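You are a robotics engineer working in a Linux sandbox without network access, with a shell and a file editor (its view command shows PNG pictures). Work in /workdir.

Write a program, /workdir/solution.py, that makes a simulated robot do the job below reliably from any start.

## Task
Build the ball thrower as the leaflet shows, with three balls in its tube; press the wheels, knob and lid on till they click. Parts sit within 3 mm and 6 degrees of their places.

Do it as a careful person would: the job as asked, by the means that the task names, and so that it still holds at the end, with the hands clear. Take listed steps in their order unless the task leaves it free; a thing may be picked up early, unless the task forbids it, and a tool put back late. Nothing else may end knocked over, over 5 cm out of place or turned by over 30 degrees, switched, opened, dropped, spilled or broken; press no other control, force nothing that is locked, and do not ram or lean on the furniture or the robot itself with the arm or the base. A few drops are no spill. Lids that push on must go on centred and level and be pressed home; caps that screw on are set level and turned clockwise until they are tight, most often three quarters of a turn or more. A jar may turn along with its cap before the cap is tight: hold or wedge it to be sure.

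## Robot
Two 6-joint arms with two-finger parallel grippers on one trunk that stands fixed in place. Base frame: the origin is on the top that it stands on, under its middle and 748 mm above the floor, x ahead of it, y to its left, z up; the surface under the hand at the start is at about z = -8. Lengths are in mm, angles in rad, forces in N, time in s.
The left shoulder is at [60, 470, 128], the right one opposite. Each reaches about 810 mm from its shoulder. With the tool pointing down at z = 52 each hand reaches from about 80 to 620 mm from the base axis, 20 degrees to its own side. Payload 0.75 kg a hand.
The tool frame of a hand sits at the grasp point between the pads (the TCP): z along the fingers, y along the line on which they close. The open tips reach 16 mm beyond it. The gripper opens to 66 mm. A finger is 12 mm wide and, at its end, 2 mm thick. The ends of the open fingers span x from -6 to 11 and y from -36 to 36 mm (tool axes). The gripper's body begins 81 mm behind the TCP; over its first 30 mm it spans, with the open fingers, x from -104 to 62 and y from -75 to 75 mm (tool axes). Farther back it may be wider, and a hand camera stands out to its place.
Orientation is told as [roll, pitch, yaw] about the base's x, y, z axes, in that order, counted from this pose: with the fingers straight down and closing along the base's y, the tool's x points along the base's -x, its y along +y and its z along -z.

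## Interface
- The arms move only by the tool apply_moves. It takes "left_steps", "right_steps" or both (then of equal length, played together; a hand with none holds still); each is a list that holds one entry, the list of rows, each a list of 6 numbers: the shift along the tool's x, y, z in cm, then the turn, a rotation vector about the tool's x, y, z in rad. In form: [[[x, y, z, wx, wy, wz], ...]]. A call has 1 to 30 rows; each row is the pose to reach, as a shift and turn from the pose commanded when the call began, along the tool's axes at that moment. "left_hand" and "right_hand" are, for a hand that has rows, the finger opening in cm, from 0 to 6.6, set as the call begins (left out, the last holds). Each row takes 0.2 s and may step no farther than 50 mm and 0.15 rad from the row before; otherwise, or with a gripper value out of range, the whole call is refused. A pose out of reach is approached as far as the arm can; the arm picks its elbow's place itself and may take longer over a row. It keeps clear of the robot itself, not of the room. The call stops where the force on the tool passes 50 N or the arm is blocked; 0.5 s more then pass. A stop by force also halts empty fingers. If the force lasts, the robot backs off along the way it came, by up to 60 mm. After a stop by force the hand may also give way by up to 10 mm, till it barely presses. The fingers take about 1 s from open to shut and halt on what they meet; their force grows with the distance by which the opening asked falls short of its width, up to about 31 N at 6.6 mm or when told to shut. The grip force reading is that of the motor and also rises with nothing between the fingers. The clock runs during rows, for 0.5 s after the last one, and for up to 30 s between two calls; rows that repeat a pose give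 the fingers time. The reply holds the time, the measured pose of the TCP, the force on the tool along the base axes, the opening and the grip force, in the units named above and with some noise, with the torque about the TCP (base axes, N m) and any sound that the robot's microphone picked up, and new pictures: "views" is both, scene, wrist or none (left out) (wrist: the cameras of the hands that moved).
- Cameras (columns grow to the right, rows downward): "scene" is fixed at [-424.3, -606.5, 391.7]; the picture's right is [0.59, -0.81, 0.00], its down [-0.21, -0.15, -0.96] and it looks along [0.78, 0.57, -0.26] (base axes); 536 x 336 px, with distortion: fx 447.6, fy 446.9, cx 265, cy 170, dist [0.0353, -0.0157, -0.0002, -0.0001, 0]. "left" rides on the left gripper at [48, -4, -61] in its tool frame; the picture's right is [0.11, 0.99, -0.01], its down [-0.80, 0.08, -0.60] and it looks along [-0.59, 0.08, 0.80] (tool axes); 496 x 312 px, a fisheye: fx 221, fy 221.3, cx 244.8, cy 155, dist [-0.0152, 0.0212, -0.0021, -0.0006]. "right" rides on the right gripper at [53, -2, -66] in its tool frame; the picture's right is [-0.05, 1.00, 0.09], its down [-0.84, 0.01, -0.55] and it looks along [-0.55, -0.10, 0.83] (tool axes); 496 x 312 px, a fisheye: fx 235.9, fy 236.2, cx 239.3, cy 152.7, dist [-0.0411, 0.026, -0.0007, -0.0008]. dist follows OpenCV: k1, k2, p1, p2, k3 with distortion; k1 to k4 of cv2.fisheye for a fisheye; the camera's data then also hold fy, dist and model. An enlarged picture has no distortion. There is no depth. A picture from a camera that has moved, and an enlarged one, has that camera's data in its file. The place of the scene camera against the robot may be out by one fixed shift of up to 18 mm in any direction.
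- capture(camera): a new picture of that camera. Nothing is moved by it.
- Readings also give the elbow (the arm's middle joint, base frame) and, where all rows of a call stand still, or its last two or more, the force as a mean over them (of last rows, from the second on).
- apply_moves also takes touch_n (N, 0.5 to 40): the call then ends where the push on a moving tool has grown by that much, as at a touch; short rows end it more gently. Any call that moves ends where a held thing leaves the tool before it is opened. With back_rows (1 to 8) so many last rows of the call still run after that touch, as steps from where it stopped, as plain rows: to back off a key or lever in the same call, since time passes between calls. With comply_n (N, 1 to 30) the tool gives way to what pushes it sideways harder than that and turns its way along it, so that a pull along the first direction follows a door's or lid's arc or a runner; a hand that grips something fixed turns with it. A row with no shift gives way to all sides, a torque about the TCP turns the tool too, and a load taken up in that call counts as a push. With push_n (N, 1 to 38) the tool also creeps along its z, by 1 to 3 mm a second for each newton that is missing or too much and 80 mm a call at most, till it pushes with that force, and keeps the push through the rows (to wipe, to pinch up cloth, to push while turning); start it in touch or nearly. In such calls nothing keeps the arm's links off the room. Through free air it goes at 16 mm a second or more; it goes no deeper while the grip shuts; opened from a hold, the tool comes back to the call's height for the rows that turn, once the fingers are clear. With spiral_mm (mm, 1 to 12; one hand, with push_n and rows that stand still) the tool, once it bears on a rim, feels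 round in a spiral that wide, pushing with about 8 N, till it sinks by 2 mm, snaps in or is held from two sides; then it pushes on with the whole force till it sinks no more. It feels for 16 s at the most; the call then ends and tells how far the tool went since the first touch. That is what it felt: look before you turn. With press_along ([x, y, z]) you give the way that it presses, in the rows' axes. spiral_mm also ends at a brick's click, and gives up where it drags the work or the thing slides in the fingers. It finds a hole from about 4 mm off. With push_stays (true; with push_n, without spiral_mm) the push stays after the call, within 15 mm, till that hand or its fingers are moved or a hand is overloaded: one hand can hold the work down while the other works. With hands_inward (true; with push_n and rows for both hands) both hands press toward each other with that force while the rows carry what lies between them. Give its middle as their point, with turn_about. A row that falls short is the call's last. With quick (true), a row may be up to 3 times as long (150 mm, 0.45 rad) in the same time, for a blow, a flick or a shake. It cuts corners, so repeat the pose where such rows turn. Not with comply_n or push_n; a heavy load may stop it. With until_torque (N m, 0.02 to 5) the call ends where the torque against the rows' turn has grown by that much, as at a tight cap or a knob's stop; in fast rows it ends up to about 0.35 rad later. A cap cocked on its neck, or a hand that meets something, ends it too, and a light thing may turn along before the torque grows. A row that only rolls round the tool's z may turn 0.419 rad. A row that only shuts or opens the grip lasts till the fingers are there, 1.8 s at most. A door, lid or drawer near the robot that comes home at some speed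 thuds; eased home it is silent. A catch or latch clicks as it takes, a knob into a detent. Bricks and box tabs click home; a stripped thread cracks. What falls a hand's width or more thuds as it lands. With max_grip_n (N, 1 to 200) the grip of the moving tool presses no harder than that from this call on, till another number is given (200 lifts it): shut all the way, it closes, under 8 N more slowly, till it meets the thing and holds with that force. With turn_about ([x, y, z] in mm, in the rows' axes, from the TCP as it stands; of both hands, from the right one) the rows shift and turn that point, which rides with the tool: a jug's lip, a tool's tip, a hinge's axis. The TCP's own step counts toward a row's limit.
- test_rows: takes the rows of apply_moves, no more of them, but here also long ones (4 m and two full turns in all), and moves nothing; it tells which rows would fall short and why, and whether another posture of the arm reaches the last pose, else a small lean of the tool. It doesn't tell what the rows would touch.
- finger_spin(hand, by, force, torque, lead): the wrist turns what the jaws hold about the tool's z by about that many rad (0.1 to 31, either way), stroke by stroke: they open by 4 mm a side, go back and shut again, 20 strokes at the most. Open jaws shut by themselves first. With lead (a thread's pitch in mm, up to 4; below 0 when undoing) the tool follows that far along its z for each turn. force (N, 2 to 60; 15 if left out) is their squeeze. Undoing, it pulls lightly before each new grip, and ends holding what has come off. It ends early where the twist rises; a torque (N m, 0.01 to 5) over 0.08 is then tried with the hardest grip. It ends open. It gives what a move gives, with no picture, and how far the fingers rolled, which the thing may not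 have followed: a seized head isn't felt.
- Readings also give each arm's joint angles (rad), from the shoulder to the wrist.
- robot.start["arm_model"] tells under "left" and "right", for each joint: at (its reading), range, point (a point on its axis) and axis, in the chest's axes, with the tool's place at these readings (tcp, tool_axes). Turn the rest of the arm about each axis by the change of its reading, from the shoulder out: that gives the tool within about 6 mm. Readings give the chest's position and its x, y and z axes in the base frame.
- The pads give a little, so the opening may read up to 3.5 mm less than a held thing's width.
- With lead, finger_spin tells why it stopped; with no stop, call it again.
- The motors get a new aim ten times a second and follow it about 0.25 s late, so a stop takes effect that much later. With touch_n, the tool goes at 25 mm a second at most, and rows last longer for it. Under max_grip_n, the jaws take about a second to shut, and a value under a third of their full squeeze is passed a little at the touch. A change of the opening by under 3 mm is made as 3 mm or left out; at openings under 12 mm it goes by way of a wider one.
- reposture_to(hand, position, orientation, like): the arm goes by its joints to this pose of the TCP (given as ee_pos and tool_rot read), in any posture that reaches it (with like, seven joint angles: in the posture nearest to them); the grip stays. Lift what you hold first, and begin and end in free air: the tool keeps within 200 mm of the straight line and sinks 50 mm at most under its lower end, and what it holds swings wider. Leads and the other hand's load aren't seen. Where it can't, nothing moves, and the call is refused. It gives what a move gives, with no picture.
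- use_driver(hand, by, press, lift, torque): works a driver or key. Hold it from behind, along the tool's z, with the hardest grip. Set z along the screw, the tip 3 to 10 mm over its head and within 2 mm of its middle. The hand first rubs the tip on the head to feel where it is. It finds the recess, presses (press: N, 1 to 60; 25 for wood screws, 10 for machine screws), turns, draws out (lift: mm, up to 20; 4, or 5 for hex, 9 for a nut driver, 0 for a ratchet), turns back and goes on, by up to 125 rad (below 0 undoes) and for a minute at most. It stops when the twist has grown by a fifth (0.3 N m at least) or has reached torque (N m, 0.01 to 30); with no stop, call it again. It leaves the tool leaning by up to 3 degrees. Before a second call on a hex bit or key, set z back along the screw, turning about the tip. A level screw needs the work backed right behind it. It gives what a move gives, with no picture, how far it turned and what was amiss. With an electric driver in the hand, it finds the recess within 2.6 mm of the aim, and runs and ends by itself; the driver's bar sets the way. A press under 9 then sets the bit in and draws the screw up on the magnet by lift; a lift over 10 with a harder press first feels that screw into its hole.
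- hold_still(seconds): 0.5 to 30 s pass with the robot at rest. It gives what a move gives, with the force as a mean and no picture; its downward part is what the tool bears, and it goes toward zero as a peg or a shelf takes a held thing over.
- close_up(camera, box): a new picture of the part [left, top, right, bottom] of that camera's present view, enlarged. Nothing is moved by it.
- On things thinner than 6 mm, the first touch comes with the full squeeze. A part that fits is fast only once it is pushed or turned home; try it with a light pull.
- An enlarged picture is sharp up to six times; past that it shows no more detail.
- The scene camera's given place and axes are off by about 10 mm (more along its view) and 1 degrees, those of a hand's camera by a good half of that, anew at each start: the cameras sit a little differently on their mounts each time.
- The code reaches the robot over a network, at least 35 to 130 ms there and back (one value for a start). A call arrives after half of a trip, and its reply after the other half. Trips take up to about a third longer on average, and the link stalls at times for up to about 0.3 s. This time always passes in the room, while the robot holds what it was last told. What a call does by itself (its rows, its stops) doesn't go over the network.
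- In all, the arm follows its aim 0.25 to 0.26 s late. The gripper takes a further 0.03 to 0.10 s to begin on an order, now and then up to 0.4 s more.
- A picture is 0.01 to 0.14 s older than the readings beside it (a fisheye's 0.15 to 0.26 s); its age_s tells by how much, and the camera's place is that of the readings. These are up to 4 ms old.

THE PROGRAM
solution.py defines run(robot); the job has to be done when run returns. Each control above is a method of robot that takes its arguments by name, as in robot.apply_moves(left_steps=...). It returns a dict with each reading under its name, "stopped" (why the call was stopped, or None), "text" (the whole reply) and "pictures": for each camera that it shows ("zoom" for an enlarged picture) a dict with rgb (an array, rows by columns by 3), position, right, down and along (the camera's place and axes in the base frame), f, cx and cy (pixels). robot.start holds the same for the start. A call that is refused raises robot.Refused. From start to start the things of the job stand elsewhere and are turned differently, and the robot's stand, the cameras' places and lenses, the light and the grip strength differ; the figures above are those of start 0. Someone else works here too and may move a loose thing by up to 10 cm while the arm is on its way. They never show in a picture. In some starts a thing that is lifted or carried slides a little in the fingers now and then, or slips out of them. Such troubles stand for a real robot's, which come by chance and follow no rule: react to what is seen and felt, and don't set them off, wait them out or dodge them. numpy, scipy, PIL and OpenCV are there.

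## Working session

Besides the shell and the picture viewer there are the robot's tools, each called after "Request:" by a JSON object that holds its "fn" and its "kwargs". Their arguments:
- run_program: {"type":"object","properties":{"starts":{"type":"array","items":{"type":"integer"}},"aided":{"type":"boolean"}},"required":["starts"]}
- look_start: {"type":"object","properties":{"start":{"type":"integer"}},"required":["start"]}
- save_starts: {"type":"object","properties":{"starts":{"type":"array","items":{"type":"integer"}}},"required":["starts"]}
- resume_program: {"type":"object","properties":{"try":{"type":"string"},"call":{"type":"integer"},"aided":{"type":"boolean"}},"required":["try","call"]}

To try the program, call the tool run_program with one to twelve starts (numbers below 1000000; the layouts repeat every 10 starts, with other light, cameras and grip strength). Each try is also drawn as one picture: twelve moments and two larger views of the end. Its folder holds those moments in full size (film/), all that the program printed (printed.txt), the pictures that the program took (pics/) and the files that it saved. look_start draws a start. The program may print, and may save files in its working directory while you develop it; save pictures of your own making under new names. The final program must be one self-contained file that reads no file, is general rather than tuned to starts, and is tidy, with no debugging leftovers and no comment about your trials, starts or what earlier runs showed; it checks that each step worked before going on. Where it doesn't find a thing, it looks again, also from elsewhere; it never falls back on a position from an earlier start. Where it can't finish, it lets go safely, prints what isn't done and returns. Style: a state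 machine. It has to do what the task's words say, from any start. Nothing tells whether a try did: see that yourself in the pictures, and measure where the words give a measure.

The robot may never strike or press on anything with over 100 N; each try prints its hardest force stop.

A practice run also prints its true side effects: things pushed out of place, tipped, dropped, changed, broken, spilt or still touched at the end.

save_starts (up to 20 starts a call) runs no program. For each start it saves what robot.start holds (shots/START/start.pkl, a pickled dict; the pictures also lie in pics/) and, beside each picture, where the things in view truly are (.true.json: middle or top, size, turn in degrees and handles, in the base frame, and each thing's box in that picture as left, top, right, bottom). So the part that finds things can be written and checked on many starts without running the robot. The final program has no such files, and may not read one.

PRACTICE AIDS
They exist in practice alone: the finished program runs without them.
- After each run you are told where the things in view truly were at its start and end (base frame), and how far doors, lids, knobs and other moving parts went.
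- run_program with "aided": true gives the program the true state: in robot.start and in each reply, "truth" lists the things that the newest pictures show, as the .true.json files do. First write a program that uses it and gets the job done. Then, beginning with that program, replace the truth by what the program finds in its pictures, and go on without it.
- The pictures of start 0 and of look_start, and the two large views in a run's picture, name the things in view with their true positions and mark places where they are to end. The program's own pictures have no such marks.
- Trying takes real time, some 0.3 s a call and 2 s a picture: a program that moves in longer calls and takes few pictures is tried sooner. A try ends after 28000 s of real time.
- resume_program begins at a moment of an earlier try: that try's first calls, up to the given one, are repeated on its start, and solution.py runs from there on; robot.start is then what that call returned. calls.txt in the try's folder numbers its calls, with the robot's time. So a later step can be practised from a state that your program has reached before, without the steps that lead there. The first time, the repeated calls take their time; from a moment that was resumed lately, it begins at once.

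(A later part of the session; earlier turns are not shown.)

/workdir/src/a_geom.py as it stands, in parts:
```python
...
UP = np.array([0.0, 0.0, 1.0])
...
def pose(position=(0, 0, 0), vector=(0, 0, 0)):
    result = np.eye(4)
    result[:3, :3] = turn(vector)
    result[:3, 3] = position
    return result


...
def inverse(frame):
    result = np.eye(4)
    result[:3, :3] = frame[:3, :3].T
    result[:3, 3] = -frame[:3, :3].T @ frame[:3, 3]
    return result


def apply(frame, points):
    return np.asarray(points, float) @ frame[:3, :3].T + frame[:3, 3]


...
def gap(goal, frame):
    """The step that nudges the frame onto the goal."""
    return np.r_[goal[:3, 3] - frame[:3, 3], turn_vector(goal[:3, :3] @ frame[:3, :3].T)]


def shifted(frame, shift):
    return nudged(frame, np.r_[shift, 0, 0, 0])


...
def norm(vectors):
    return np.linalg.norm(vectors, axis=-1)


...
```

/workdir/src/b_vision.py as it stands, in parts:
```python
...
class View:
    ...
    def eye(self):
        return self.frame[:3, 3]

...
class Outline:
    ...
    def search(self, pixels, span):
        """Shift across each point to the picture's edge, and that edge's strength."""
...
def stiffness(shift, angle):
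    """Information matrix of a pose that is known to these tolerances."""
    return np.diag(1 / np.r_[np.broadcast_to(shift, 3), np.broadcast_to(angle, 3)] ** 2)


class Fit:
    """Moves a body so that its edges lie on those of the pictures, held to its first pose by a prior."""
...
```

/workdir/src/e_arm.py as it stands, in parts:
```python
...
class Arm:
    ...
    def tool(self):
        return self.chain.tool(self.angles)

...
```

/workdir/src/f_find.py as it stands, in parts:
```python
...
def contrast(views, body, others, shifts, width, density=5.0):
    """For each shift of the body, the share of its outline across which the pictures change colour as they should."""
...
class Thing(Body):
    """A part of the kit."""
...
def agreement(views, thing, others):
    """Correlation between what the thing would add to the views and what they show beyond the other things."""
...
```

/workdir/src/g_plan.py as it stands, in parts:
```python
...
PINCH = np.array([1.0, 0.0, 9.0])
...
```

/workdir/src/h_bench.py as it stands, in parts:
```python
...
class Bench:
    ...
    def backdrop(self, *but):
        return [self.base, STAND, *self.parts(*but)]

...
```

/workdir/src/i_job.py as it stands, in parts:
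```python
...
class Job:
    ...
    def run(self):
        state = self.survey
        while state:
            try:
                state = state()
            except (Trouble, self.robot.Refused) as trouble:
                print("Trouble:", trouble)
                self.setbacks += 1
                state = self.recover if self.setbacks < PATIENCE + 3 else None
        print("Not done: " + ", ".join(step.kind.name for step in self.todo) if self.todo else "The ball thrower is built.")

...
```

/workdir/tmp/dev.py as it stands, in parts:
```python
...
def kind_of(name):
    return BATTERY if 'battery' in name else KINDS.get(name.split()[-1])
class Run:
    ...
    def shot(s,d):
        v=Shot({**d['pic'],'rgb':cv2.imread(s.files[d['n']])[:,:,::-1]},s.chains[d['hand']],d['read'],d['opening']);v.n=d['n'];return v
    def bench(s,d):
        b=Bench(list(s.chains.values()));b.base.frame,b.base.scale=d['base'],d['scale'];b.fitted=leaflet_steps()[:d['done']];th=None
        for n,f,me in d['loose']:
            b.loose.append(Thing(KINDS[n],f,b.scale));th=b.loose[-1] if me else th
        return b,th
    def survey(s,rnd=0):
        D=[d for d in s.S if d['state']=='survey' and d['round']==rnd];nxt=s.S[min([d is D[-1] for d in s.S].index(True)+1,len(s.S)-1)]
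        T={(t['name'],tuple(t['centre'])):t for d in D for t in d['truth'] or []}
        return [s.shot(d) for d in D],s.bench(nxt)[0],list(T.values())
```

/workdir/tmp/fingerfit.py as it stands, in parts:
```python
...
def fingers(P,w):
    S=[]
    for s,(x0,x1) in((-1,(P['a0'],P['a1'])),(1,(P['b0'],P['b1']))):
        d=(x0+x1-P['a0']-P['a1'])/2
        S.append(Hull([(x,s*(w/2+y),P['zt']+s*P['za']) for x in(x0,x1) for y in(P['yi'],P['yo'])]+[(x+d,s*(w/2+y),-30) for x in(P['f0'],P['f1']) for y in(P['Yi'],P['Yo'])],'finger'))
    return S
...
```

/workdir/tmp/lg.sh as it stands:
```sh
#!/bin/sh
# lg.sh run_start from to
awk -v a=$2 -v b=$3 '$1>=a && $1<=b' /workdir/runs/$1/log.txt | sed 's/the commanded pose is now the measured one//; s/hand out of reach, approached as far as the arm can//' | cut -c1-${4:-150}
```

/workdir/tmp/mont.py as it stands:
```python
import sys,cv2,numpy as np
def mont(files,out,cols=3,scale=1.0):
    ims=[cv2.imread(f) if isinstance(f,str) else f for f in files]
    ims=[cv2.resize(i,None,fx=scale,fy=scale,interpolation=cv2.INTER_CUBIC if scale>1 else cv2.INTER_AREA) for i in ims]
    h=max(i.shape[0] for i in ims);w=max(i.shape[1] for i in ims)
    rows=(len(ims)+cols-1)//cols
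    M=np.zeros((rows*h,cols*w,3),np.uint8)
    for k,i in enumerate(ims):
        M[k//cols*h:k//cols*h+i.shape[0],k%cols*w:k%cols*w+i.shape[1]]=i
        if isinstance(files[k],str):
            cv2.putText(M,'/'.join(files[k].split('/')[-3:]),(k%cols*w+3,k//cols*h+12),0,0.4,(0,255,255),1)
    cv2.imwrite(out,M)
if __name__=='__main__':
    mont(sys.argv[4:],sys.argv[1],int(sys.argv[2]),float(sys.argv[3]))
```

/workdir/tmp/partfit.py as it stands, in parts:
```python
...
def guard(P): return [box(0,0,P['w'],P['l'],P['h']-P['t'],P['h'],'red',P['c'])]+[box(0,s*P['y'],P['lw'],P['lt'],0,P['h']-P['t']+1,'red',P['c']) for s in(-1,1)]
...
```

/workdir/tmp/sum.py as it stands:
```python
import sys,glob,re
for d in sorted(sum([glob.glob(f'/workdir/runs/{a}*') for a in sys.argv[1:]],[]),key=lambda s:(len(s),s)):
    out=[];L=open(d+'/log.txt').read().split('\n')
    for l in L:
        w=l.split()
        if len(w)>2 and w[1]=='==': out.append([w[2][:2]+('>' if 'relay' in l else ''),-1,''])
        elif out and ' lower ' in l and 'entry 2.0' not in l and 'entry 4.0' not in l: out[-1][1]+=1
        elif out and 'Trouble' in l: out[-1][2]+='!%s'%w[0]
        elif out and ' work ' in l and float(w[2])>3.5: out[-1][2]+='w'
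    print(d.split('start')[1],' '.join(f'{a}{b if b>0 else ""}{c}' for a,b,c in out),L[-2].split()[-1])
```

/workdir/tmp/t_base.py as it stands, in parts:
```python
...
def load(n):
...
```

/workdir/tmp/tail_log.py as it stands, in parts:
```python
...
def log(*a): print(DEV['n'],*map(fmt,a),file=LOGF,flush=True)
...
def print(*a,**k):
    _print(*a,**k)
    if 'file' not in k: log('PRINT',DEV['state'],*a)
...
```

```bash
cd /workdir && ls runs | tr '\n' ' ' | cut -c1-1500; cat > tmp/held1.py <<'E'
from dev import *
for name in sys.argv[1:]:
    R=Run(name);print(name);prev=None;line=''
    for d in R.S:
        if d['held'] is None:
            if line: print(line)
            prev=None;line='';continue
        b,th=R.bench(d);ch=R.chains[d['hand']];T=ch.tool(d['read']+ch.offsets)
        if prev is None: prev=d['held'];line=f" {d['n']} {th.kind.name[:5]:5s}"
        c=apply(T@prev,UP*th.kind.size[2]/2*th.scale)
        ts=[t for t in d['truth'] or [] if kind_of(t['name']) is th.kind]
        if not ts: line+=' -';continue
        t=min(ts,key=lambda t:norm(t['centre']-c));e=T[:3,:3].T@(t['centre']-c)
        line+=' (%.1f %.1f|%g)'%(e[0],e[2],t['tilt'])
E
cd tmp && python3 held1.py 015_start30 015_start33 015_start36 015_start37 015_start39 | cut -c1-200; python3 - <<'E'
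import pickle
S,st=pickle.load(open('/workdir/runs/015_start30/log.pkl','rb'))
print(S[30]['truth'][0])
E
```

```text
002_start0 003_start0 004_start0 005_start0 006_start1 006_start4 006_start7 007_start10 007_start13 007_start20 007_start21 007_start22 007_start23 007_start25 007_start26 007_start27 007_start28 007_start29 007_start4 008_start21 009_start23 009_start28 010_start21 010_start28 010_start29 011_start21 011_start28 012_start20 012_start21 012_start23 012_start28 013_start20 013_start21 013_start23 013_start28 014_start20 014_start21 015_start30 015_start31 015_start32 015_start33 015_start34 015_start35 015_start36 015_start37 015_start38 015_start39 
015_start30
 99 chute (-0.7 0.8|0) (2.9 2.3|0) (2.3 1.5|0)
 158 motor (-3.7 1.0|0) (-1.5 1.4|2) (-1.5 1.4|2)
 214 motor (-3.3 1.0|0) (4.5 2.2|0) (4.6 2.3|0)
 275 wheel (-2.4 1.6|0) (-3.4 2.1|1) (-3.4 2.2|0)
 340 wheel (-1.4 2.3|0) (-2.6 1.0|1) (-2.6 1.7|0)
 429 tube  (-1.7 2.6|0) (1.4 1.1|1)
 491 ramp  (-3.2 0.7|0) (-2.8 -0.8|2)
 547 ramp  (-3.5 1.5|1) (2.4 0.0|1) (2.3 0.2|1)
 602 guard (6.0 1.6|1) (-1.9 1.3|1) (-2.4 0.8|0) (-2.2 0.6|1) (-1.9 0.5|1) (-0.9 1.2|1) (-0.9 1.4|1) (-0.7 0.6|1) (7.5 1.6|1)
 930 guard (5.6 1.4|0) (-1.8 1.3|0) (-2.0 1.4|1)
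 997 knob  (-1.9 -0.0|1) (3.5 2.2|1) (4.1 1.7|1)
 1073 batte (-4.4 2.4|1) (-0.9 0.9|0)
 1138 batte (-0.6 0.8|1) (-2.7 1.1|0)
 1186 batte (-2.6 -0.9|1) (4.4 1.5|1) (4.3 1.5|0)
 1244 tube  (1.2 0.5|0) (0.8 1.6|1) (1.1 1.0|0)
 1304 ball  (2.6 2.6|3) (3.1 1.8|2) (2.2 1.7|3)
 1355 ball  (-0.2 0.9|0) (1.4 0.2|0) (2.0 0.1|0)
 1477 ball  (0.7 1.1|167) (1.1 0.6|167) (1.0 0.4|167)
015_start33
 98 chute (-2.4 1.7|0) (3.0 0.1|1) (2.7 0.0|0)
 155 motor (1.4 0.6|0) (1.0 0.2|1) (0.7 0.1|1)
 215 motor (-0.6 -1.9|1) (2.6 -1.3|1) (2.8 -1.2|1)
 269 wheel (0.4 -0.3|0) (-0.2 -0.5|0) (0.4 -1.0|0)
 335 wheel (1.1 -1.0|0) (0.3 -1.1|0) (0.4 -1.1|0)
 408 ramp  (0.2 -0.8|0) (0.2 -0.6|1)
 457 ramp  (0.4 -0.7|0) (1.2 -0.5|1) (1.1 -0.9|0)
 513 guard (3.3 -1.1|0) (0.8 -1.6|1) (0.9 -1.8|0)
 595 knob  (-2.6 -1.1|0) (-1.0 -2.0|1) (-1.4 -1.3|1)
 887 tube  (-2.6 1.1|0) (-2.4 0.5|1)
015_start36
 98 chute (-0.1 1.2|0) (0.6 1.0|1) (0.5 1.3|1)
 156 motor (3.2 2.5|0) (2.6 -0.2|2) (2.9 -0.7|1)
 213 motor (2.1 0.9|0) (-2.6 0.2|2) (-2.3 0.5|2)
 264 wheel (0.6 -0.3|0) (2.9 0.1|0) (3.2 0.1|1)
 340 wheel (0.2 -0.9|0) (3.8 0.6|1) (3.3 0.7|1)
 414 ramp  (1.2 -2.1|0) (2.7 -1.4|2) (2.9 -0.9|1)
 469 guard (-1.2 -3.8|1) (3.3 -2.7|2) (2.8 -2.6|1) (3.3 -3.0|1) (4.3 -3.2|1) (4.3 -4.3|1) (4.7 -4.5|1)
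 705 knob  (2.9 -0.8|0) (0.8 0.5|0) (0.5 -0.2|0)
 772 batte (2.2 -1.2|0) (2.9 -0.6|1) (3.1 -0.5|1) (4.3 -2.1|16) (3.6 -3.6|16) (3.2 -4.1|16) (3.4 -4.9|16) (3.7 -4.9|16) (2.6 -4.8|16)
 1172 batte (2.1 -1.0|0) (2.7 -0.5|1) (2.7 0.1|0)
 1223 tube  (2.9 0.2|0) (1.7 1.2|0) (1.3 1.1|1) (2.2 -0.1|2) (2.4 0.6|2) (2.2 0.8|2)
 1394 ball  (4.5 -2.8|1) (3.8 -1.9|0) (3.6 -1.9|1)
 1446 ball  (4.1 -3.0|0) (3.5 -1.9|0) (3.0 -2.4|0)
 1498 ball  (5.0 -2.2|0) (4.8 -1.0|1) (4.4 -1.7|1)
015_start37
 175 chute (6.1 2.1|0) (-2.0 1.7|1) (-2.4 1.1|0)
 232 motor (3.1 0.1|1) (7.9 -0.4|1) (7.9 -0.4|2)
 291 motor (1.1 2.5|0) (-4.5 -0.6|0) (-4.6 -0.8|1)
 366 wheel (-2.7 -1.4|0) (-3.1 -0.5|1) (-3.1 -1.6|1)
 439 wheel (4.2 -0.3|1) (4.7 -1.3|0) (4.7 -1.2|0)
 517 ramp  (-3.6 0.9|1) (-1.5 -0.7|1) (-1.0 -1.0|1)
 567 guard (5.0 3.1|0) (-4.0 -4.3|1) (-3.8 -4.7|0)
 628 knob  (-1.9 -0.1|0) (1.8 -0.3|1) (2.6 -0.1|0)
 696 batte (9.1 -2.4|0) (7.8 -2.3|1) (7.5 -2.1|0) (9.2 -5.6|35) (9.0 -6.0|32) (8.8 -6.2|35) (8.9 -6.0|36) (8.7 -5.6|36) (8.4 -5.8|39) (9.2 -6.8|37)
015_start39
 98 chute (-2.2 1.6|0) (-1.3 5.6|2) (-1.5 5.9|1)
 154 motor (0.2 -0.6|0) (3.0 1.1|1) (3.4 0.7|2) (3.2 1.5|1)
 412 motor (5.0 0.3|0)
 511 motor (4.6 0.7|0) (-1.8 0.4|2) (-1.4 0.1|1)
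 565 wheel (1.5 0.6|0) (3.4 0.3|0) (2.7 -0.2|0)
 631 wheel (2.6 0.2|0) (3.6 0.5|1) (3.3 0.6|0)
 712 ramp  (-0.2 -1.4|0) (2.0 -0.3|0) (2.5 -0.5|0)
 762 guard (0.5 -1.9|1) (5.0 -0.9|2) (5.0 -0.4|1)
 815 knob  (0.4 -1.0|0) (-0.4 -0.8|1) (-0.5 -0.7|1)
 888 batte (2.7 0.1|0) (2.6 0.2|1) (2.7 1.0|1) (4.9 5.0|17) (6.6 3.9|26) (6.8 -2.6|54) (7.7 -2.7|55)
{'name': 'thrower base', 'centre': [305.0, 43.0, 60.0], 'size': [288.0, 214.0, 135.0], 'yaw': -91.0, 'tilt': 0, 'foot_top_z': [-8.0, 127.0]}
```

```bash
cd /workdir && python3 tmp/sum.py 015 && for s in 30 31 32 34 35 36 38; do echo == $s; grep -n -A14 '== tube' runs/015_start$s/log.txt | grep -E 'fit tube' | cut -d: -f2- | cut -d- -f2- | cut -c1-120 | tail -n 4; done
```

```text
30 ch1 mo1 mo2 wh1 wh1 tu> ra> ra1 gu36!814 gu> gu4 kn1 ba> ba> ba2 tu2 ba1 ba1!1379 ba ba1 li1 1792
31 ch!96 ch ch3 mo1!250 mo mo1 mo!384 mo mo2 wh1 wh1 ra1 gu1!732 gu gu!826 gu gu2 kn2 ba!1036 ba ba> ba1 tu15 ba1 ba1 ba1 li1 1935
32 ch!79 ch ch1 mo1 mo1 wh1 wh1 ra5 gu7 kn1 ba> ba2 tu1 ba1 ba1 ba1 li2 1355
33 ch1 mo1 mo1 wh1 wh1 ra> ra2 gu6 kn1 ba>!673 ba> ba>!766 ba> tu> ba!917 ba ba!1003 ba ba>!1099 ba> ba!1189 ba 1412
34 ch1 mo1 mo1w wh1 wh1 ra!411 ra ra!505 ra ra> ra2 gu1 kn1 ba> ba3 tu35 ba1 ba1 ba1 li1 1690
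35 ch1 mo1w mo2 wh2 wh2 ra>!426 ra> ra> ra3 gu1 kn1 ba2 tu17 ba!967 ba ba!1065 ba ba!1162 ba ba!1256 ba ba!1353 ba ba!1450 ba 1785
36 ch1 mo1 mo1 wh2 wh1 ra2 gu27 kn1 ba36!960 ba> ba!1071 ba ba1 tu19 ba1 ba1 ba1 li1 1896
37 ch!81 ch ch1 mo1 mo5 wh2 wh2 ra1 gu2 kn1 ba36w!919 ba>!1003 ba>!1071 ba>!1137 ba>!1205 ba>!1273 ba> 1664
38 ch!76 ch ch8w mo1 mo1 wh1 wh1 ra1 gu1 kn1 ba1 tu35 ba1 ba1 ba1 li1w 1470
39 ch1 mo1w mo!217 mo mo!313 mo mo!413 mo mo1 wh2 wh2 ra1 gu1 kn1 ba13!965 ba>!1048 ba>!1116 ba>!1184 ba>!1252 ba>!1320 ba> 1752
== 30
1244   fit tube [-1.0 .1 .4] [1.2 -6.4 -.0] 0.83 87 agree 0.48 [1.2 3.7 .5] 0
1247   fit tube [1.0 -.2 -.5] [1.6 7.8 -.0] 0.79 59 agree 0.37 [1.4 5.4 1.2] 1
1250   fit tube [.8 -.2 -.1] [1.6 7.0 -.0] 0.75 51 agree 0.40 [1.2 5.3 1.0] 0
1277   fit tube [.4 -.1 .1] [-1.6 -3.0 .2] 0.70 32 agree 0.28
== 31
1240   fit tube [-.6 -.3 1.0] [2.0 1.0 -.2] 0.72 92 agree 0.52
1260   fit tube [-.5 .8 .1] [-4.8 -5.6 .0] 0.78 101 agree 0.69 [-1.5 -2.6 -.9] 0
1263   fit tube [4.4 -.1 -1.6] [1.4 35 -.0] 0.65 47 agree 0.36 [-1.9 -.4 -.6] 1
1266   fit tube [.2 -.3 -.1] [1.2 .8 -.0] 0.69 47 agree 0.37 [-4.4 -.9 1.2] 2
== 32
832   fit tube [-.0 -.0 .0] [2.3 -3.4 -.0] 0.81 92 agree 0.63 [2.5 -3.2 -2.6] 0
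835   fit tube [1.1 -.1 -.5] [.0 8.5 .0] 0.80 41 agree 0.39 [2.5 -2.8 -3.4] 1
838   fit tube [.6 .1 -.1] [-.1 6.4 .0] 0.87 41 agree 0.42 [.8 -2.8 -2.1] 1
858   fit tube [.4 .0 1.0] [1.3 -1.2 -.2] 0.73 32 agree 0.26
== 34
938   fit tube [-.1 -.6 .7] [2.2 2.0 -.2] 0.76 79 agree 0.50
958   fit tube [-.5 .1 .5] [-.8 -3.4 .0] 0.82 87 agree 0.63 [1.5 .7 -1.9] 1
961   fit tube [4.7 -.6 -.9] [-4.3 20 .0] 0.66 33 agree 0.42 [1.6 1.7 -.0] 1
964   fit tube [.6 .5 .3] [-.6 10.9 .0] 0.73 33 agree 0.41 [-2.1 2.4 1.3] 1
== 35
804   fit tube [-.1 -.3 .4] [-.6 -.1 .1] 0.62 64 agree 0.40
823   fit tube [.4 -.2 .1] [1.6 3.1 -.0] 0.72 70 agree 0.50 [-1.0 .4 -.0] 1
826   fit tube [.4 -.1 -.2] [2.3 3.5 -.0] 0.75 43 agree 0.37 [-.1 -1.4 -.1] 1
829   fit tube [3.6 -.6 -1.9] [-1.9 27 .0] 0.66 38 agree 0.36 [-.5 -1.5 -.0] 0
== 36
1204   fit tube [.2 .1 .7] [-.3 1.9 -.0] 0.60 67 agree 0.43
1223   fit tube [-1.0 .0 .9] [-.3 -3.2 .0] 0.75 88 agree 0.64 [2.9 .8 .2] 0
1226   fit tube [.7 .0 .0] [-1.5 6.6 .0] 0.74 43 agree 0.45 [2.4 -2.9 .3] 0
1229   fit tube [3.7 -.4 -1.2] [2.0 29 .0] 0.70 37 agree 0.44 [1.8 -2.6 .2] 1
== 38
751   fit tube [.3 .1 1.0] [-1.4 1.5 .2] 0.75 91 agree 0.48
771   fit tube [-1.0 .2 .5] [2.2 -4.7 -.0] 0.87 117 agree 0.57 [-1.0 1.3 .9] 0
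774   fit tube [5.1 -.3 -2.7] [-2.8 35 .0] 0.75 50 agree 0.43 [.5 -.8 .1] 1
777   fit tube [-.0 -.1 -.0] [-.0 -1.2 .0] 0.80 48 agree 0.45 [-2.8 .0 2.7] 2
```

```bash
cd /workdir && cat > tmp/held2.py <<'E'
from dev import *
def in_tool(tool,shift,angle):
    axes=np.kron(np.eye(2),tool[:3,:3]);return axes@stiffness(shift,angle)@axes.T
out=[]
for name in sys.argv[1:]:
    R=Run(name);anchor=None;line=''
    for d in R.S+[dict(held=None)]:
        if d['held'] is None or d['state']=='grasp':
            if line: print(line,flush=True)
            anchor=None;line=''
            if d['held'] is None: continue
        b,th=R.bench(d);v=R.shot(d);T=v.fingers[0].frame;others=b.backdrop(th);k=th.kind
        if d['opening']<15: continue
        loose=in_tool(T,(3,1,2),(0.005,0.015,0.001 if k.round else 0.015))
        if anchor is None:
            th.frame=T@d['held'];f=Fit([v],th,loose,others,(12,6,3,2));anchor=inverse(T)@th.frame;g=gap(anchor,d['held'])
            line=f"{name[-2:]} {d['n']} {k.name[:5]:5s} x{g[0]:.1f} z{g[2]:.1f} p{g[4]*1000:.0f} a{agreement([v],th,others):.2f}:";cnt=0;continue
        cnt+=1
        if cnt>5: continue
        th.frame=T@anchor;fa=Fit([v],th,stiffness((0.15,0.15,2.5),0.001),others,(10,5,3,2));A=agreement([v],th,others);FA=th.frame;sl=(FA-T@anchor)[2,3]
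        shifts=np.array([T[:3,0]*x-UP*z for x in(-3,0,3) for z in(-3,0,3,6)]);G=[]
        for a in np.arange(-7,8)*0.09:
            fr=T@pose(PINCH,(0,a,0))@pose(-PINCH)@anchor;s=contrast([v],Thing(k,fr,th.scale),others,shifts,2.0,8);G.append((s.max(),shifted(fr,shifts[s.argmax()])))
        Bs=[]
        for _,fr in sorted(G,key=lambda g:-g[0])[:2]:
            t=Thing(k,fr,th.scale);fb=Fit([v],t,in_tool(T,(3,0.3,3),(0.002,0.05,0.002)),others,(8,4,2));Bs.append((agreement([v],t,others),t.frame,fb))
        B,FB,fb=max(Bs,key=lambda p:p[0]);g=gap(inverse(T)@FB,anchor)
        ts=[t for t in d['truth'] or [] if kind_of(t['name']) is k];tt=min(ts,key=lambda t:norm(t['centre']-th.middle))['tilt'] if ts else -1
        out.append((name,d['n'],k.name,sl,A,B,fa.share,fb.share,g,tt))
        line+=f" [{sl:.1f} {A:.2f}"+(f" B+{B-A:.2f} x{g[0]:.1f} z{g[2]:.1f} p{np.degrees(g[4]):.0f}|{tt}]" if B-A>0.03 or tt>2 else "]")
pickle.dump(out,open(f'held_{sys.argv[1]}.pkl','wb'))
E
cd tmp && (time python3 held2.py 015_start3{0,1,2,3,4} > h1.txt) 2>&1 | grep real & cd /workdir/tmp; python3 held2.py 015_start3{5,6,7,8,9} > h2.txt; wait; cat h1.txt h2.txt | grep 'B+' | grep -v ball | cut -c1-260; cat h1.txt h2.txt | wc -l
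```

```text
real	0m51.771s
30 997 knob  x-1.5 z3.9 p3 a0.45: [0.0 0.79 B+0.04 x-6.0 z-4.2 p-31|1] [0.0 0.75 B+0.07 x-6.0 z-4.8 p-32|1]
31 349 motor x-0.7 z-0.4 p-14 a0.69: [0.0 0.63] [-0.3 0.64] [0.1 0.70 B+0.02 x9.6 z-2.2 p12|3]
35 221 motor x-1.1 z1.3 p-16 a0.66: [0.1 0.62 B+0.05 x-16.4 z-1.8 p-23|1] [0.1 0.61]
36 469 guard x1.1 z-0.7 p-0 a0.81: [-0.0 0.87] [-0.0 0.87] [-0.0 0.86] [2.1 0.86] [2.2 0.84 B+0.03 x4.5 z-2.8 p5|1]
36 772 batte x0.2 z-0.0 p5 a0.86: [0.0 0.83] [-0.0 0.83] [3.9 0.77 B+0.09 x2.7 z-5.5 p5|16] [5.1 0.73 B+0.13 x6.7 z-6.6 p13|16] [4.9 0.70 B+0.17 x6.6 z-6.9 p13|16]
37 696 batte x0.1 z-0.2 p4 a0.88: [-0.0 0.84] [-0.0 0.83] [-1.9 0.44 B+0.39 x11.4 z-11.2 p27|35] [-1.6 0.44 B+0.39 x12.5 z-11.3 p30|32] [-1.5 0.44 B+0.40 x14.7 z-11.0 p37|35]
38 172 chute x-0.3 z0.5 p-6 a0.74: [1.4 0.55 B+0.28 x13.3 z-7.9 p31|32] [5.0 0.56 B+0.26 x13.4 z-7.9 p30|30] [-0.7 0.77 B+0.03 x4.0 z-4.0 p10|4] [-1.5 0.78 B+0.04 x4.0 z-3.8 p9|0]
39 888 batte x-0.2 z0.2 p1 a0.86: [-0.3 0.80] [-0.2 0.75] [1.6 0.73 B+0.11 x8.7 z4.0 p15|17] [6.2 0.63 B+0.22 x14.2 z1.6 p25|26] [4.0 0.33 B+0.46 x16.7 z-13.6 p36|54]
141
```

```bash
cd /workdir/tmp && for k in chute motor wheel ramp guard knob batte tube lid; do echo $k; cat h1.txt h2.txt | grep " $k" | sed -E 's/ B\+[^]]*//g; s/ 0\.[0-9]+\]//g; s/\[//g' | awk '{printf "%s %s %s %s %s %s %s| ", $1,$4,$5,$6,$7,$8,$9}' | sed 's/a0//g; s/0\././g'; echo; done
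```

```text
chute
30 x-1.2 z-.1 p1 .71: .0 .0| 31 x-.8 z.2 p1 .83: .1 .1| 32 x.2 z-.1 p-1 .62: .2 .5| 33 x.1 z.2 p-6 .41: .3 .3| 34 x-.1 z.5 p-8 .82: .1 .0| 35 x-.0 z.3 p-6 .22: .2 .2| 36 x-.1 z.2 p-7 .56: .0 .1| 37 x-.0 z.5 p-5 .84: .2 .2| 38 x-.3 z.5 p-6 .74: 1.4 5.0| 39 x-.7 z.4 p-1 .38: -3.4 -3.4| 
motor
30 x-.5 z-1.1 p-17 .71: .2 .0| 30 x-.3 z.4 p-9 .61: .4 .7| 31 x-.7 z-.4 p-14 .69: .0 -.3| 31 x-.3 z-.8 p-13 .67: -.0 .1| 32 x-.2 z-1.1 p-13 .75: .0 .1| 32 x-1.0 z.2 p-8 .62: .4 .3| 33 x.1 z.6 p-6 .61: -.4 -.4| 33 x-.3 z-.3 p-17 .66: -.3 -.0| 34 x-.5 z-1.1 p-18 .64: .1 -.1| 34 x-1.0 z.5 p-24 .80: -.0 .0| 35 x-1.3 z.8 p-30 .77: -.3 -.2| 35 x-1.1 z1.3 p-16 .66: .1 .1| 36 x-.8 z-.4 p-23 .62: .1 .2| 36 x-.6 z-.1 p-18 .72: .1 .2| 37 x-.2 z-1.0 p-19 .68: .0 .1| 37 x-.5 z1.1 p-6 .69: .0 .4| 38 x-.4 z-.2 p-7 .55: .0 .2| 38 x-.1 z-1.1 p-11 .62: -.1 -.2| 39 x-.4 z-2.2 p-17 .71: -2.4 -2.4| 39 x-.0 z-1.2 p-9 .61:  | 39 x-.6 z-.2 p-10 .65: .1 .3| 
wheel
30 x-.4 z-.3 p-3 .87: -.0 .0| 30 x.2 z.2 p2 .88: -.1 -.0| 31 x-.2 z-.2 p-3 .85: .1 .0| 31 x.4 z-.2 p-2 .85: .0 .0| 32 x-.2 z-.1 p-3 .89: -.0 -.0| 32 x.5 z.1 p2 .89: -2.5 -2.5| 33 x-.1 z.0 p-3 .85: -.0 -.0| 33 x-.1 z-.2 p-1 .85: .0 .0| 34 x-.1 z.1 p-3 .85: .0 .0| 34 x-.2 z-.2 p-2 .87: .0 .0| 35 x-.6 z.4 p-1 .86: .4 .3| 35 x-.2 z-.1 p2 .86: .1 .0| 36 x-.1 z.3 p-6 .85: -.0 -.0| 36 x.1 z.2 p-4 .88: .0 .1| 37 x-.2 z-.1 p0 .89: .0 .0| 37 x-.2 z-.1 p-2 .86: .0 .0| 38 x-.2 z-.0 p-2 .86: -.2 -.2| 38 x-.1 z.2 p-2 .85: .0 .1| 39 x-.4 z-.3 p-5 .90: -.1 -.1| 39 x.2 z.0 p0 .87: -.0 .0| 
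ramp
30 x-1.5 z1.0 p-3 .77: -.0 | 30 x-.6 z.1 p6 .88: -.1 -.0| 31 x.6 z-1.2 p-3 .82: .2 .2| 32 x.2 z-.7 p10 .87: .3 .3| 33 x-.3 z-.1 p25 .75: -.0 | 33 x.0 z-.2 p-1 .76: .1 .1| 34 x.1 z-.5 p-14 .86: .0 | 34 x-.3 z.0 p2 .86: .1 .1| 35 x.4 z-.1 p4 .88: -.2 | 35 x-.4 z-.0 p1 .80: .1 .1| 36 x-.0 z-.8 p-7 .78: .2 .2| 37 x.3 z-1.2 p9 .87: .1 .1| 38 x.1 z-1.0 p-5 .58: .3 .3| 39 x.4 z-1.5 p-3 .80: .1 .1| 
guard
30 x-1.0 z-.0 p5 .84: .1 .0| 30 x-.9 z.1 p6 .84: .1 -.0| 31 x-.5 z-.1 p-1 .82:  | 31 x1.1 z-2.1 p4 .59: -.8 -.9| 32 x.9 z-.2 p-5 .90: .0 -.0| 33 x-1.1 z.1 p3 .84: .1 .1| 34 x-.0 z.0 p3 .90: .1 .2| 35 x.2 z-1.3 p3 .88: -.3 -.0| 36 x1.1 z-.7 p-0 .81: -.0 -.0| 37 x.4 z-.3 p-1 .86: .2 .3| 38 x-.4 z-.2 p3 .80: -5.3 -5.0| 39 x.4 z-.7 p-1 .85: .1 .1| 
knob
30 x-1.5 z3.9 p3 .45: .0 .0| 31 x-.1 z-.5 p-2 a-.02: .0 .0| 32 x.2 z-.5 p-5 .21: .3 .3| 33 x-.7 z3.0 p-3 a-.35: 2.4 2.5| 34 x-.4 z-.8 p-1 .04: .2 .1| 35 x.6 z-1.1 p1 a-.10: -.4 -.5| 36 x-.2 z2.5 p5 a-.01: 1.8 1.8| 37 x.1 z-.3 p-2 .81: .0 .1| 38 x.2 z-.3 p-1 .80: -.1 -2.5| 39 x.1 z-1.1 p-6 a-.08: .0 .1| 
batte
30 x-.7 z.1 p0 .72: .0 | 30 x.1 z.1 p1 .67: -.0 | 30 x-.4 z.3 p1 .76: .4 .5| 31 x-.1 z-.0 p-5 .76: .0 | 31 x-.1 z-.2 p2 .85: -.1 -.0| 32 x-.1 z-.3 p-3 .69: -8.7 | 32 x.1 z.3 p-3 .66: .0 .1| 34 x.1 z-.0 p4 .77: .0 | 34 x-.2 z.3 p-1 .78: -.1 -.1| 35 x-.3 z.3 p3 .86: .2 .4| 36 x.2 z-.0 p5 .86: .0 -.0| 36 x-.1 z-.2 p-1 .83: -.1 -.0| 37 x.1 z-.2 p4 .88: -.0 -.0| 38 x.5 z-.1 p6 .86: -.1 -.1| 39 x-.2 z.2 p1 .86: -.3 -.2| 
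tube
30 x-.6 z.4 p-4 .57: .0 | 30 x-1.0 z.4 p-6 .48: .0 -.1| 31 x-.5 z.1 p-6 .69: -.2 -.1| 32 x-.0 z.0 p-3 .63: -.1 -.1| 33 x-.2 z1.1 p0 .44: .1 | 34 x-.5 z.5 p-3 .63: -3.0 -2.8| 35 x.4 z.1 p3 .50: .0 -.0| 36 x-1.0 z.9 p-3 .64: -.2 -.2| 38 x-1.0 z.5 p-5 .57: -.0 -.0| 
lid
30 x-.3 z.1 p-5 .86: .0 .0| 31 x.3 z-.4 p5 .84: -.0 -.0| 32 x.2 z-.7 p-4 .85: .0 .0| 34 x-.2 z-.1 p-3 .86: .1 .1| 36 x.1 z.1 p5 .85: .1 .0| 38 x-.4 z.2 p-4 .83: -.1 -.1| 
```

```bash
cd /workdir && grep -H Trouble runs/015_start*/log.txt | sed 's/runs.015_start//; s/.log.txt//; s/PRINT //; s/Trouble: //' | cut -c1-110 | grep -v 'start33\|^33\|^37:1\|^39:1\|^35:1'; tmp/lg.sh 015_start39 195 218;  tmp/lg.sh 015_start39 290 314; tmp/lg.sh 015_start39 388 414
```

```text
30:814 seat the guard does not go in
30:1379 choose no ball was found
31:96 grasp the left arm stopped: stopped in row 4 (left hand): the held thing left the tool; the commanded po
31:250 grasp the fingers did not get round the motor
31:384 approach the motor is not where it was
31:732 grasp the fingers did not get round the guard
31:826 seat the right arm stopped: stopped in row 5 (right hand): the held thing left the tool; the commanded 
31:1036 grasp the left arm stopped: out of reach
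32:79 approach the chute is not where it was
34:411 grasp the left arm stopped: out of reach
34:505 grasp the left arm stopped: out of reach
35:426 grasp the left arm stopped: out of reach
35:967 grasp the ball is not in the fingers
36:960 seat the battery does not go in
36:1071 grasp the left arm stopped: out of reach
37:81 approach the chute is not where it was
37:919 seat the battery does not go in
38:76 approach the chute is not where it was
39:217 grasp the right arm stopped: stopped in row 4 (right hand): the held thing left the tool; the commanded
39:313 grasp the right arm stopped: stopped in row 4 (right hand): the held thing left the tool; the commanded
39:413 seat the right arm stopped: stopped in row 15 (right hand): the held thing left the tool; the commanded
39:965 seat the left arm stopped: stopped in row 2 (left hand): the force on the tool passed its limit at 52 N
197   fit motor [-.3 .0 -.3] [1.1 -3.0 .1] 0.77 107 agree 0.62
215   lower [.2 -.3 .9 -1.4] entry 36 F 1.3
217   TEXT grasp ['stopped in row 4 (right hand): the held thing left the tool; ']
217 PRINT grasp Trouble: the right arm stopped: stopped in row 4 (right hand): the held thing left the tool; 
218 == motor right  lean 0.12 t 412
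290   fit motor [-.7 .1 1.3] [-.7 -2.2 -.1] 0.74 94 agree 0.64 [7.0 2.0 -16.3] 0
293   fit motor [-.7 -.0 .4] [.7 -.7 .1] 0.82 117 agree 0.68
311   lower [.2 -.3 -.6 8.2] entry 36 F 2.3
313   TEXT grasp ['stopped in row 4 (right hand): the held thing left the tool; ']
313 PRINT grasp Trouble: the right arm stopped: stopped in row 4 (right hand): the held thing left the tool; 
314 == motor right  lean 0.12 t 555
390   fit motor [-.2 .6 .6] [2.6 -.7 .3] 0.74 104 agree 0.62
408   lower [.4 .7 -.6 1.3] entry 36 F .7
412   fit motor [-.0 .6 -1.2] [1.1 -9.3 .0] 0.80 138 agree 0.61 [5.0 -2.8 .3] 0
413   TEXT seat ['heard: thud', 'stopped in row 15 (right hand): the held thing left the tool; ']
413 PRINT seat Trouble: the right arm stopped: stopped in row 15 (right hand): the held thing left the tool; 
414   MOVED wheel motor [317 -315 25] tilt 0 from [296 -417 25]
414 == motor right  lean 0.12 t 704
```

```bash
cd /workdir && python3 - <<'E'
import glob,re,numpy as np
for d in sorted(glob.glob('runs/015_*')):
    L=open(d+'/log.txt').read().split('\n');first=False;G=[];P=[]
    for l in L:
        if ' == ' in l: first=True
        m=re.search(r'(\d+) +lower \[(\S+) (\S+) (\S+) \S+\] entry (\S+) F (\S+)',l)
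        if m:
            n,x,y,z,e,F=map(float,m.groups())
            if first: G.append((n,z,F))
            elif e>4.1 and z>e-3.5: P.append((z-e,F))
            first=False
    G=np.array(G);P=np.array(P)
    print(d[-2:],'grasp z',np.percentile(G[:,1],[0,50,90,100]).round(1),'F',np.percentile(G[:,2],[0,50,100]).round(1),[tuple(g) for g in G.tolist() if g[1]>3],'| rim n',len(P),'z',np.percentile(P[:,0],[0,10,50,90,100]).round(1),'F',np.percentile(P[:,1],[0,10,50,90,100]).round(1))
E
tmp/lg.sh 015_start31 222 251;tmp/lg.sh 015_start31 700 733
```

```text
30 grasp z [-1.2  0.1  0.9  3.3] F [0.1 1.1 2.1] [(926.0, 3.3, 0.9)] | rim n 42 z [-2.3 -1.1  4.3  7.9 10.8] F [-1.1 -0.6  0.2 10.7 13.5]
31 grasp z [-1.3  0.2  5.1 28. ] F [0.  1.2 2. ] [(248.0, 28.0, 1.7), (731.0, 11.7, 1.4), (821.0, 3.5, 0.6)] | rim n 21 z [-3.4 -1.1  0.4  1.3  6. ] F [-0.1  1.7  5.1 11.2 12.7]
32 grasp z [-0.9  0.8  1.5  2.1] F [-0.1  1.3  1.8] [] | rim n 12 z [-1.  -0.9 -0.7 -0.5  4.4] F [ 5.5  6.3 10.7 12.2 18.1]
33 grasp z [-1.3 -0.2  0.7  1.6] F [0.5 1.2 1.7] [] | rim n 6 z [-1.4 -1.3 -1.1 -0.5 -0.1] F [ 7.6 10.1 13.7 14.6 14.8]
34 grasp z [-1.1 -0.2  1.5  2.8] F [0.3 1.4 2.2] [] | rim n 37 z [0.1 1.  2.5 2.9 5.8] F [ 0.5  5.2  5.9  7.5 14.8]
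35 grasp z [-1.7  0.4  0.9  1.8] F [0.  1.1 2.2] [] | rim n 22 z [-2.8 -1.9  1.   1.8  5. ] F [ 5.2  5.5  6.1  9.6 16. ]
36 grasp z [-2.   0.4  1.6  1.6] F [0.6 1.5 2.7] [] | rim n 82 z [-1.8 -1.5  0.6  4.7  5.8] F [ 4.3  5.4  8.6 15.3 21. ]
37 grasp z [-0.8  0.3  0.8  1. ] F [0.6 1.3 1.7] [] | rim n 42 z [-3.3 -2.1  1.2  3.2  3.9] F [ 0.5  5.8  7.6 11.7 13.7]
38 grasp z [-1.7  0.4  1.   1.9] F [-0.1  1.   1.9] [] | rim n 41 z [-3.1 -2.9  0.9  1.5  5.3] F [ 0.2  5.3  6.2 42.  46. ]
39 grasp z [-6.9  0.1  1.1  3.7] F [-0.1  1.3  2.3] [(150.0, 3.7, -0.1)] | rim n 14 z [-1.8  4.   5.7  6.   6.3] F [ 0.4 17.4 30.  34.7 35. ]
227   fit base [-.3 -.1 .1] [-5.1 4.8 -1.0] 0.84 374  [4.1 -3.0 .5] 0
227   fit chute [.0 .0 -1.1] [-.8 -.4 -2.3] 0.97 152 agree 0.84
227 == motor left  lean 0.24 t 447
232   fit motor [.5 -.2 .6] [-1.1 -2.0 .3] 0.73 102 agree 0.67
235   fit motor [-.0 .1 .3] [-.7 -4.7 .2] 0.76 119 agree 0.69
248   lower [.2 -1.5 28 -1.7] entry 38 F 1.7
250   lower [.3 -2.2 26 -2.1] entry 22 F 1.7
250 PRINT grasp Trouble: the fingers did not get round the motor
251 == motor left  lean 0.24 t 466
706   lower [-.4 -1.0 -.5 3.3] entry 8.9 F 3.9
706  SEATED ramp tool [1.0 .5 .5] base [1.0 -.5 -.5] [3.7 -3.1 2.9]
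712   fit base [-.3 -.2 -.0] [-1.0 -.9 1.2] 0.77 226  [1.5 -3.2 -.2] 0
712   fit ramp [.7 .3 .8] [2.0 -5.9 2.8] 1.00 62 agree 0.86
712 == guard right  lean 0.24 t 1064
716   fit guard [-.2 -.0 1.4] [.7 .9 3.7] 1.00 62 agree 0.87
719   fit guard [-.0 .4 -.2] [-.0 1.4 -.1] 0.99 71 agree 0.86
731   lower [.6 .6 11.7 -.5] entry 16.6 F 1.4
732   lower [.6 .6 11.7 -.5] entry 5.7 F -.1
732 PRINT grasp Trouble: the fingers did not get round the guard
733 == guard right  lean 0.24 t 1080
```

```bash
cd /workdir && tmp/lg.sh 015_start33 650 770 210 | grep -v SURVEY; tmp/lg.sh 015_start33 905 1005 210 | grep -v 'SURVEY\|fit'; tmp/lg.sh 015_start34 385 600 210 | grep -v 'SURVEY\|fit'; grep -n 'test_rows' runs/015_start33/calls.txt | head -3 | cut -c1-300
```

```text
653 plan 6.8 2
653 == battery left relay [132 108 -5.4] lean 0.48 t 826
657   fit battery [.6 -2.3 .1] [.8 .0 -1.6] 0.92 23 agree 0.73 [-2.2 1.7 -1.3] 0
660   fit battery [.3 -.0 -.5] [-.8 .0 1.3] 0.91 30 agree 0.80
673   TEXT grasp ["left : row 1 (row 1: the arm would meet the robot's body; short by 4.0 mm and 0.0 rad)"]
673 PRINT grasp Trouble: the left arm stopped: out of reach
674 == battery left relay [132 108 -5.4] lean 0.48 t 841
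755 plan 7.8 2
755 == battery left relay [132 108 -5.4] lean 0.48 t 942
760   fit battery [-2.0 1.8 2.2] [-4.0 2.2 -8.3] 0.90 38 agree 0.82
763   fit battery [-.4 .2 -1.1] [-1.1 2.8 -1.7] 0.82 36 agree 0.84
766   TEXT grasp ["left : row 4 (row 4: the arm would meet the robot's body; short by 3.0 mm and 0.0 rad)"]
766 PRINT grasp Trouble: the left arm stopped: out of reach
767 == battery left relay [132 108 -5.4] lean 0.48 t 953
911 plan 6.0 1
911 == battery left  lean 0.62 t 1100
917   TEXT approach ["left : row 2 (row 2: the arm would meet the robot's body; short by 6.0 mm and 0.0 rad)"]
917 PRINT approach Trouble: the left arm stopped: out of reach
918 == battery left  lean 0.62 t 1107
993 plan 6.4 1
993 == battery left  lean 0.62 t 1208
1003   TEXT grasp ["left : row 3 (row 3: the arm would meet the robot's body; short by 5.0 mm and 0.0 rad)"]
1003 PRINT grasp Trouble: the left arm stopped: out of reach
1004 == battery left  lean 0.62 t 1218
385 plan 5.1 1
385 == ramp left  lean 0.36 t 576
411   TEXT grasp ["left : row 1 (row 1: the arm would meet the robot's body; short by 5.0 mm and 0.0 rad)"]
411 PRINT grasp Trouble: the left arm stopped: out of reach
412 == ramp left  lean 0.36 t 599
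483 plan 4.3 1
483 == ramp left  lean 0.24 t 741
505   TEXT grasp ["left : row 1 (row 1: the arm would meet the robot's body; short by 5.0 mm and 0.0 rad)"]
505 PRINT grasp Trouble: the left arm stopped: out of reach
506 == ramp left  lean 0.24 t 759
586 plan 5.5 2
586 == ramp left relay [172 .0 -7.0] lean 0.12 t 881
184:184 287.9 s test_rows
379:379 546.5 s test_rows
428:428 608.6 s test_rows
```

```bash
cd /workdir/tmp && python3 - <<'E'
from dev import *
for s in range(30,40):
    R=Run(f'015_start{s}');shots,b,T=R.survey(0) if 0 else (None,None,{(t['name'],tuple(t['centre'])):t for d in R.S[:18] for t in d['truth'] or []}.values())
    print(s,[(t['name'].split()[-1],t['centre'][:2],t['yaw']) for t in T if t['centre'][0]<240 and abs(t['centre'][1])>290])
E
ls ../runs/015_start33/d06[56]*; grep -n -B2 -A25 'guard' tail_guard.py 2>/dev/null | head -60; ls
```

```text
30 [('ramp', [189.0, 434.0], 17.0)]
31 [('pack', [96.0, 317.0], -64.0)]
32 []
33 [('pack', [112.0, 345.0], -118.0), ('tube', [200.0, 370.0], -98.0)]
34 [('ramp', [162.0, 345.0], -169.0)]
35 [('ramp', [163.0, 358.0], 165.0)]
36 [('pack', [228.0, 399.0], -60.0)]
37 [('chute', [213.0, 352.0], -59.0)]
38 []
39 [('pack', [209.0, 417.0], -87.0)]
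../runs/015_start33/d0657_approach_battery.jpg
../runs/015_start33/d0660_approach_battery.jpg
B.pkl
B3.pkl
F.pkl
basefit.py
basefit2.py
basefit3.py
cal.pkl
cal10.pkl
cal13.pkl
cal2.py
cal20.pkl
cal21.pkl
cal22.pkl
cal23.pkl
cal25.pkl
cal26.pkl
cal27.pkl
cal28.pkl
cal29.pkl
cal4.pkl
calib.py
dev.py
ed.py
fingerfit.py
fingerfit2.py
guard.pkl
h1.txt
h2.txt
held1.py
held2.py
held_015_start30.pkl
held_015_start35.pkl
init.pkl
kin.py
label.py
layouts.py
lefts.png
lg.sh
m.png
meas.pkl
meas.py
mont.py
o1.txt
o2.txt
partfit.py
plib.py
plot.py
press.py
rights.png
scenes.png
seated.py
settle.py
settle2.py
settle3.py
show.py
sq.sh
steps.py
stiff.py
sum.py
t1.py
t2.py
t3.py
t4.py
t5.py
t6.py
t7.py
t8.py
t9.py
t_base.py
t_hint.py
t_leaf.py
t_pal.py
t_parts.py
t_poise.py
t_poise2.py
t_s.py
tail_exp.py
tail_exp2.py
tail_log.py
tail_poise.py
tail_probe.py
tail_step.py
tail_survey.py
track.py
```

View /workdir/runs/015_start33/d0657_approach_battery.jpg

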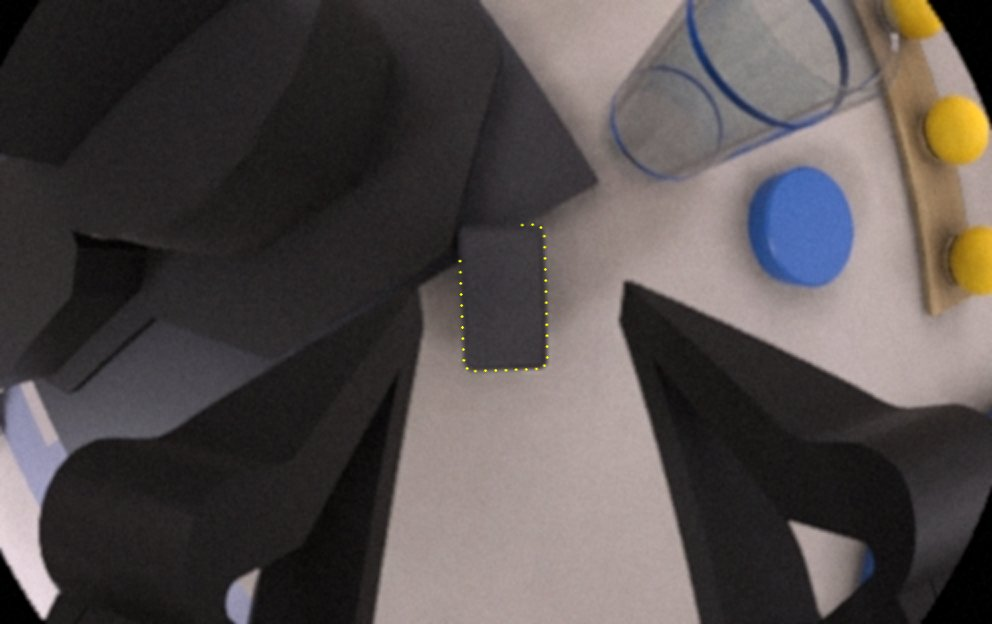

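```bash
cd /workdir/tmp && cat tail_probe.py | head -60; python3 - <<'E'
import pickle
G=pickle.load(open('/workdir/tmp/guard.pkl','rb'));print(type(G),len(G));print(str(G[0])[:400])
E
```

```text
import pickle,time
def run(robot):
    job=Job(robot);out=[];rng=np.random.default_rng(int(abs(robot.start['left_ee_pos'][0])*10));t0=time.time()
    for a in job.arms: job.park(a)
    n=0
    while time.time()-t0<330:
        arm=job.arms[n%2];c=arm.chain
        if n%4<3 or 1:
            r=rng.uniform(95,240);a=rng.uniform(-1.7,.6)*arm.side;p=np.r_[c.shoulder[:2]+r*np.array([np.cos(a),np.sin(a)]),0]
        if n%10>=8: p=np.array([rng.uniform(40,170),arm.side*rng.uniform(-60,200),0]);a=np.arctan2(*(p-c.shoulder)[1::-1])
        yaw=a+rng.uniform(-2.8,2.8);lean=rng.uniform(-.7,.7);g=tool_pose(p,yaw,lean)
        if min(c.leeway(g),c.leeway(raised(g,40)))<.05: continue
        h=200
        while c.leeway(raised(g,h))<.03: h-=20
        path=list(c.line(arm.tool,raised(g,h),60))[::-4][::-1]+[c.readings(g)]
        o=inverse(c.tool(arm.aim));rows=[np.r_[(o@c.tool(q))[:3,3]/10,turn_vector((o@c.tool(q))[:3,:3])].tolist() for q in path]
        try: r=robot.test_rows(**{arm.hand+'_steps':[rows]})
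        except robot.Refused as e: r={'text':'REF '+str(e)}
        if n<1: print(r)
        out.append((arm.hand,g,h,len(rows),r['text']));n+=1
    pickle.dump((out,dict(robot.start)),open('log.pkl','wb'));print(n)
<class 'tuple'> 2
[('left', array([[ 8.55535022e-01,  3.68800004e-01, -3.63381870e-01,
         1.24317755e+02],
       [ 3.39449534e-01, -9.29508772e-01, -1.44178559e-01,
         3.87765586e+02],
       [-3.90939688e-01,  0.00000000e+00, -9.20416297e-01,
         0.00000000e+00],
       [ 0.00000000e+00,  0.00000000e+00,  0.00000000e+00,
         1.00000000e+00]]), 111.0), ('right', array([[-4.07373175e-01, -9.12
```

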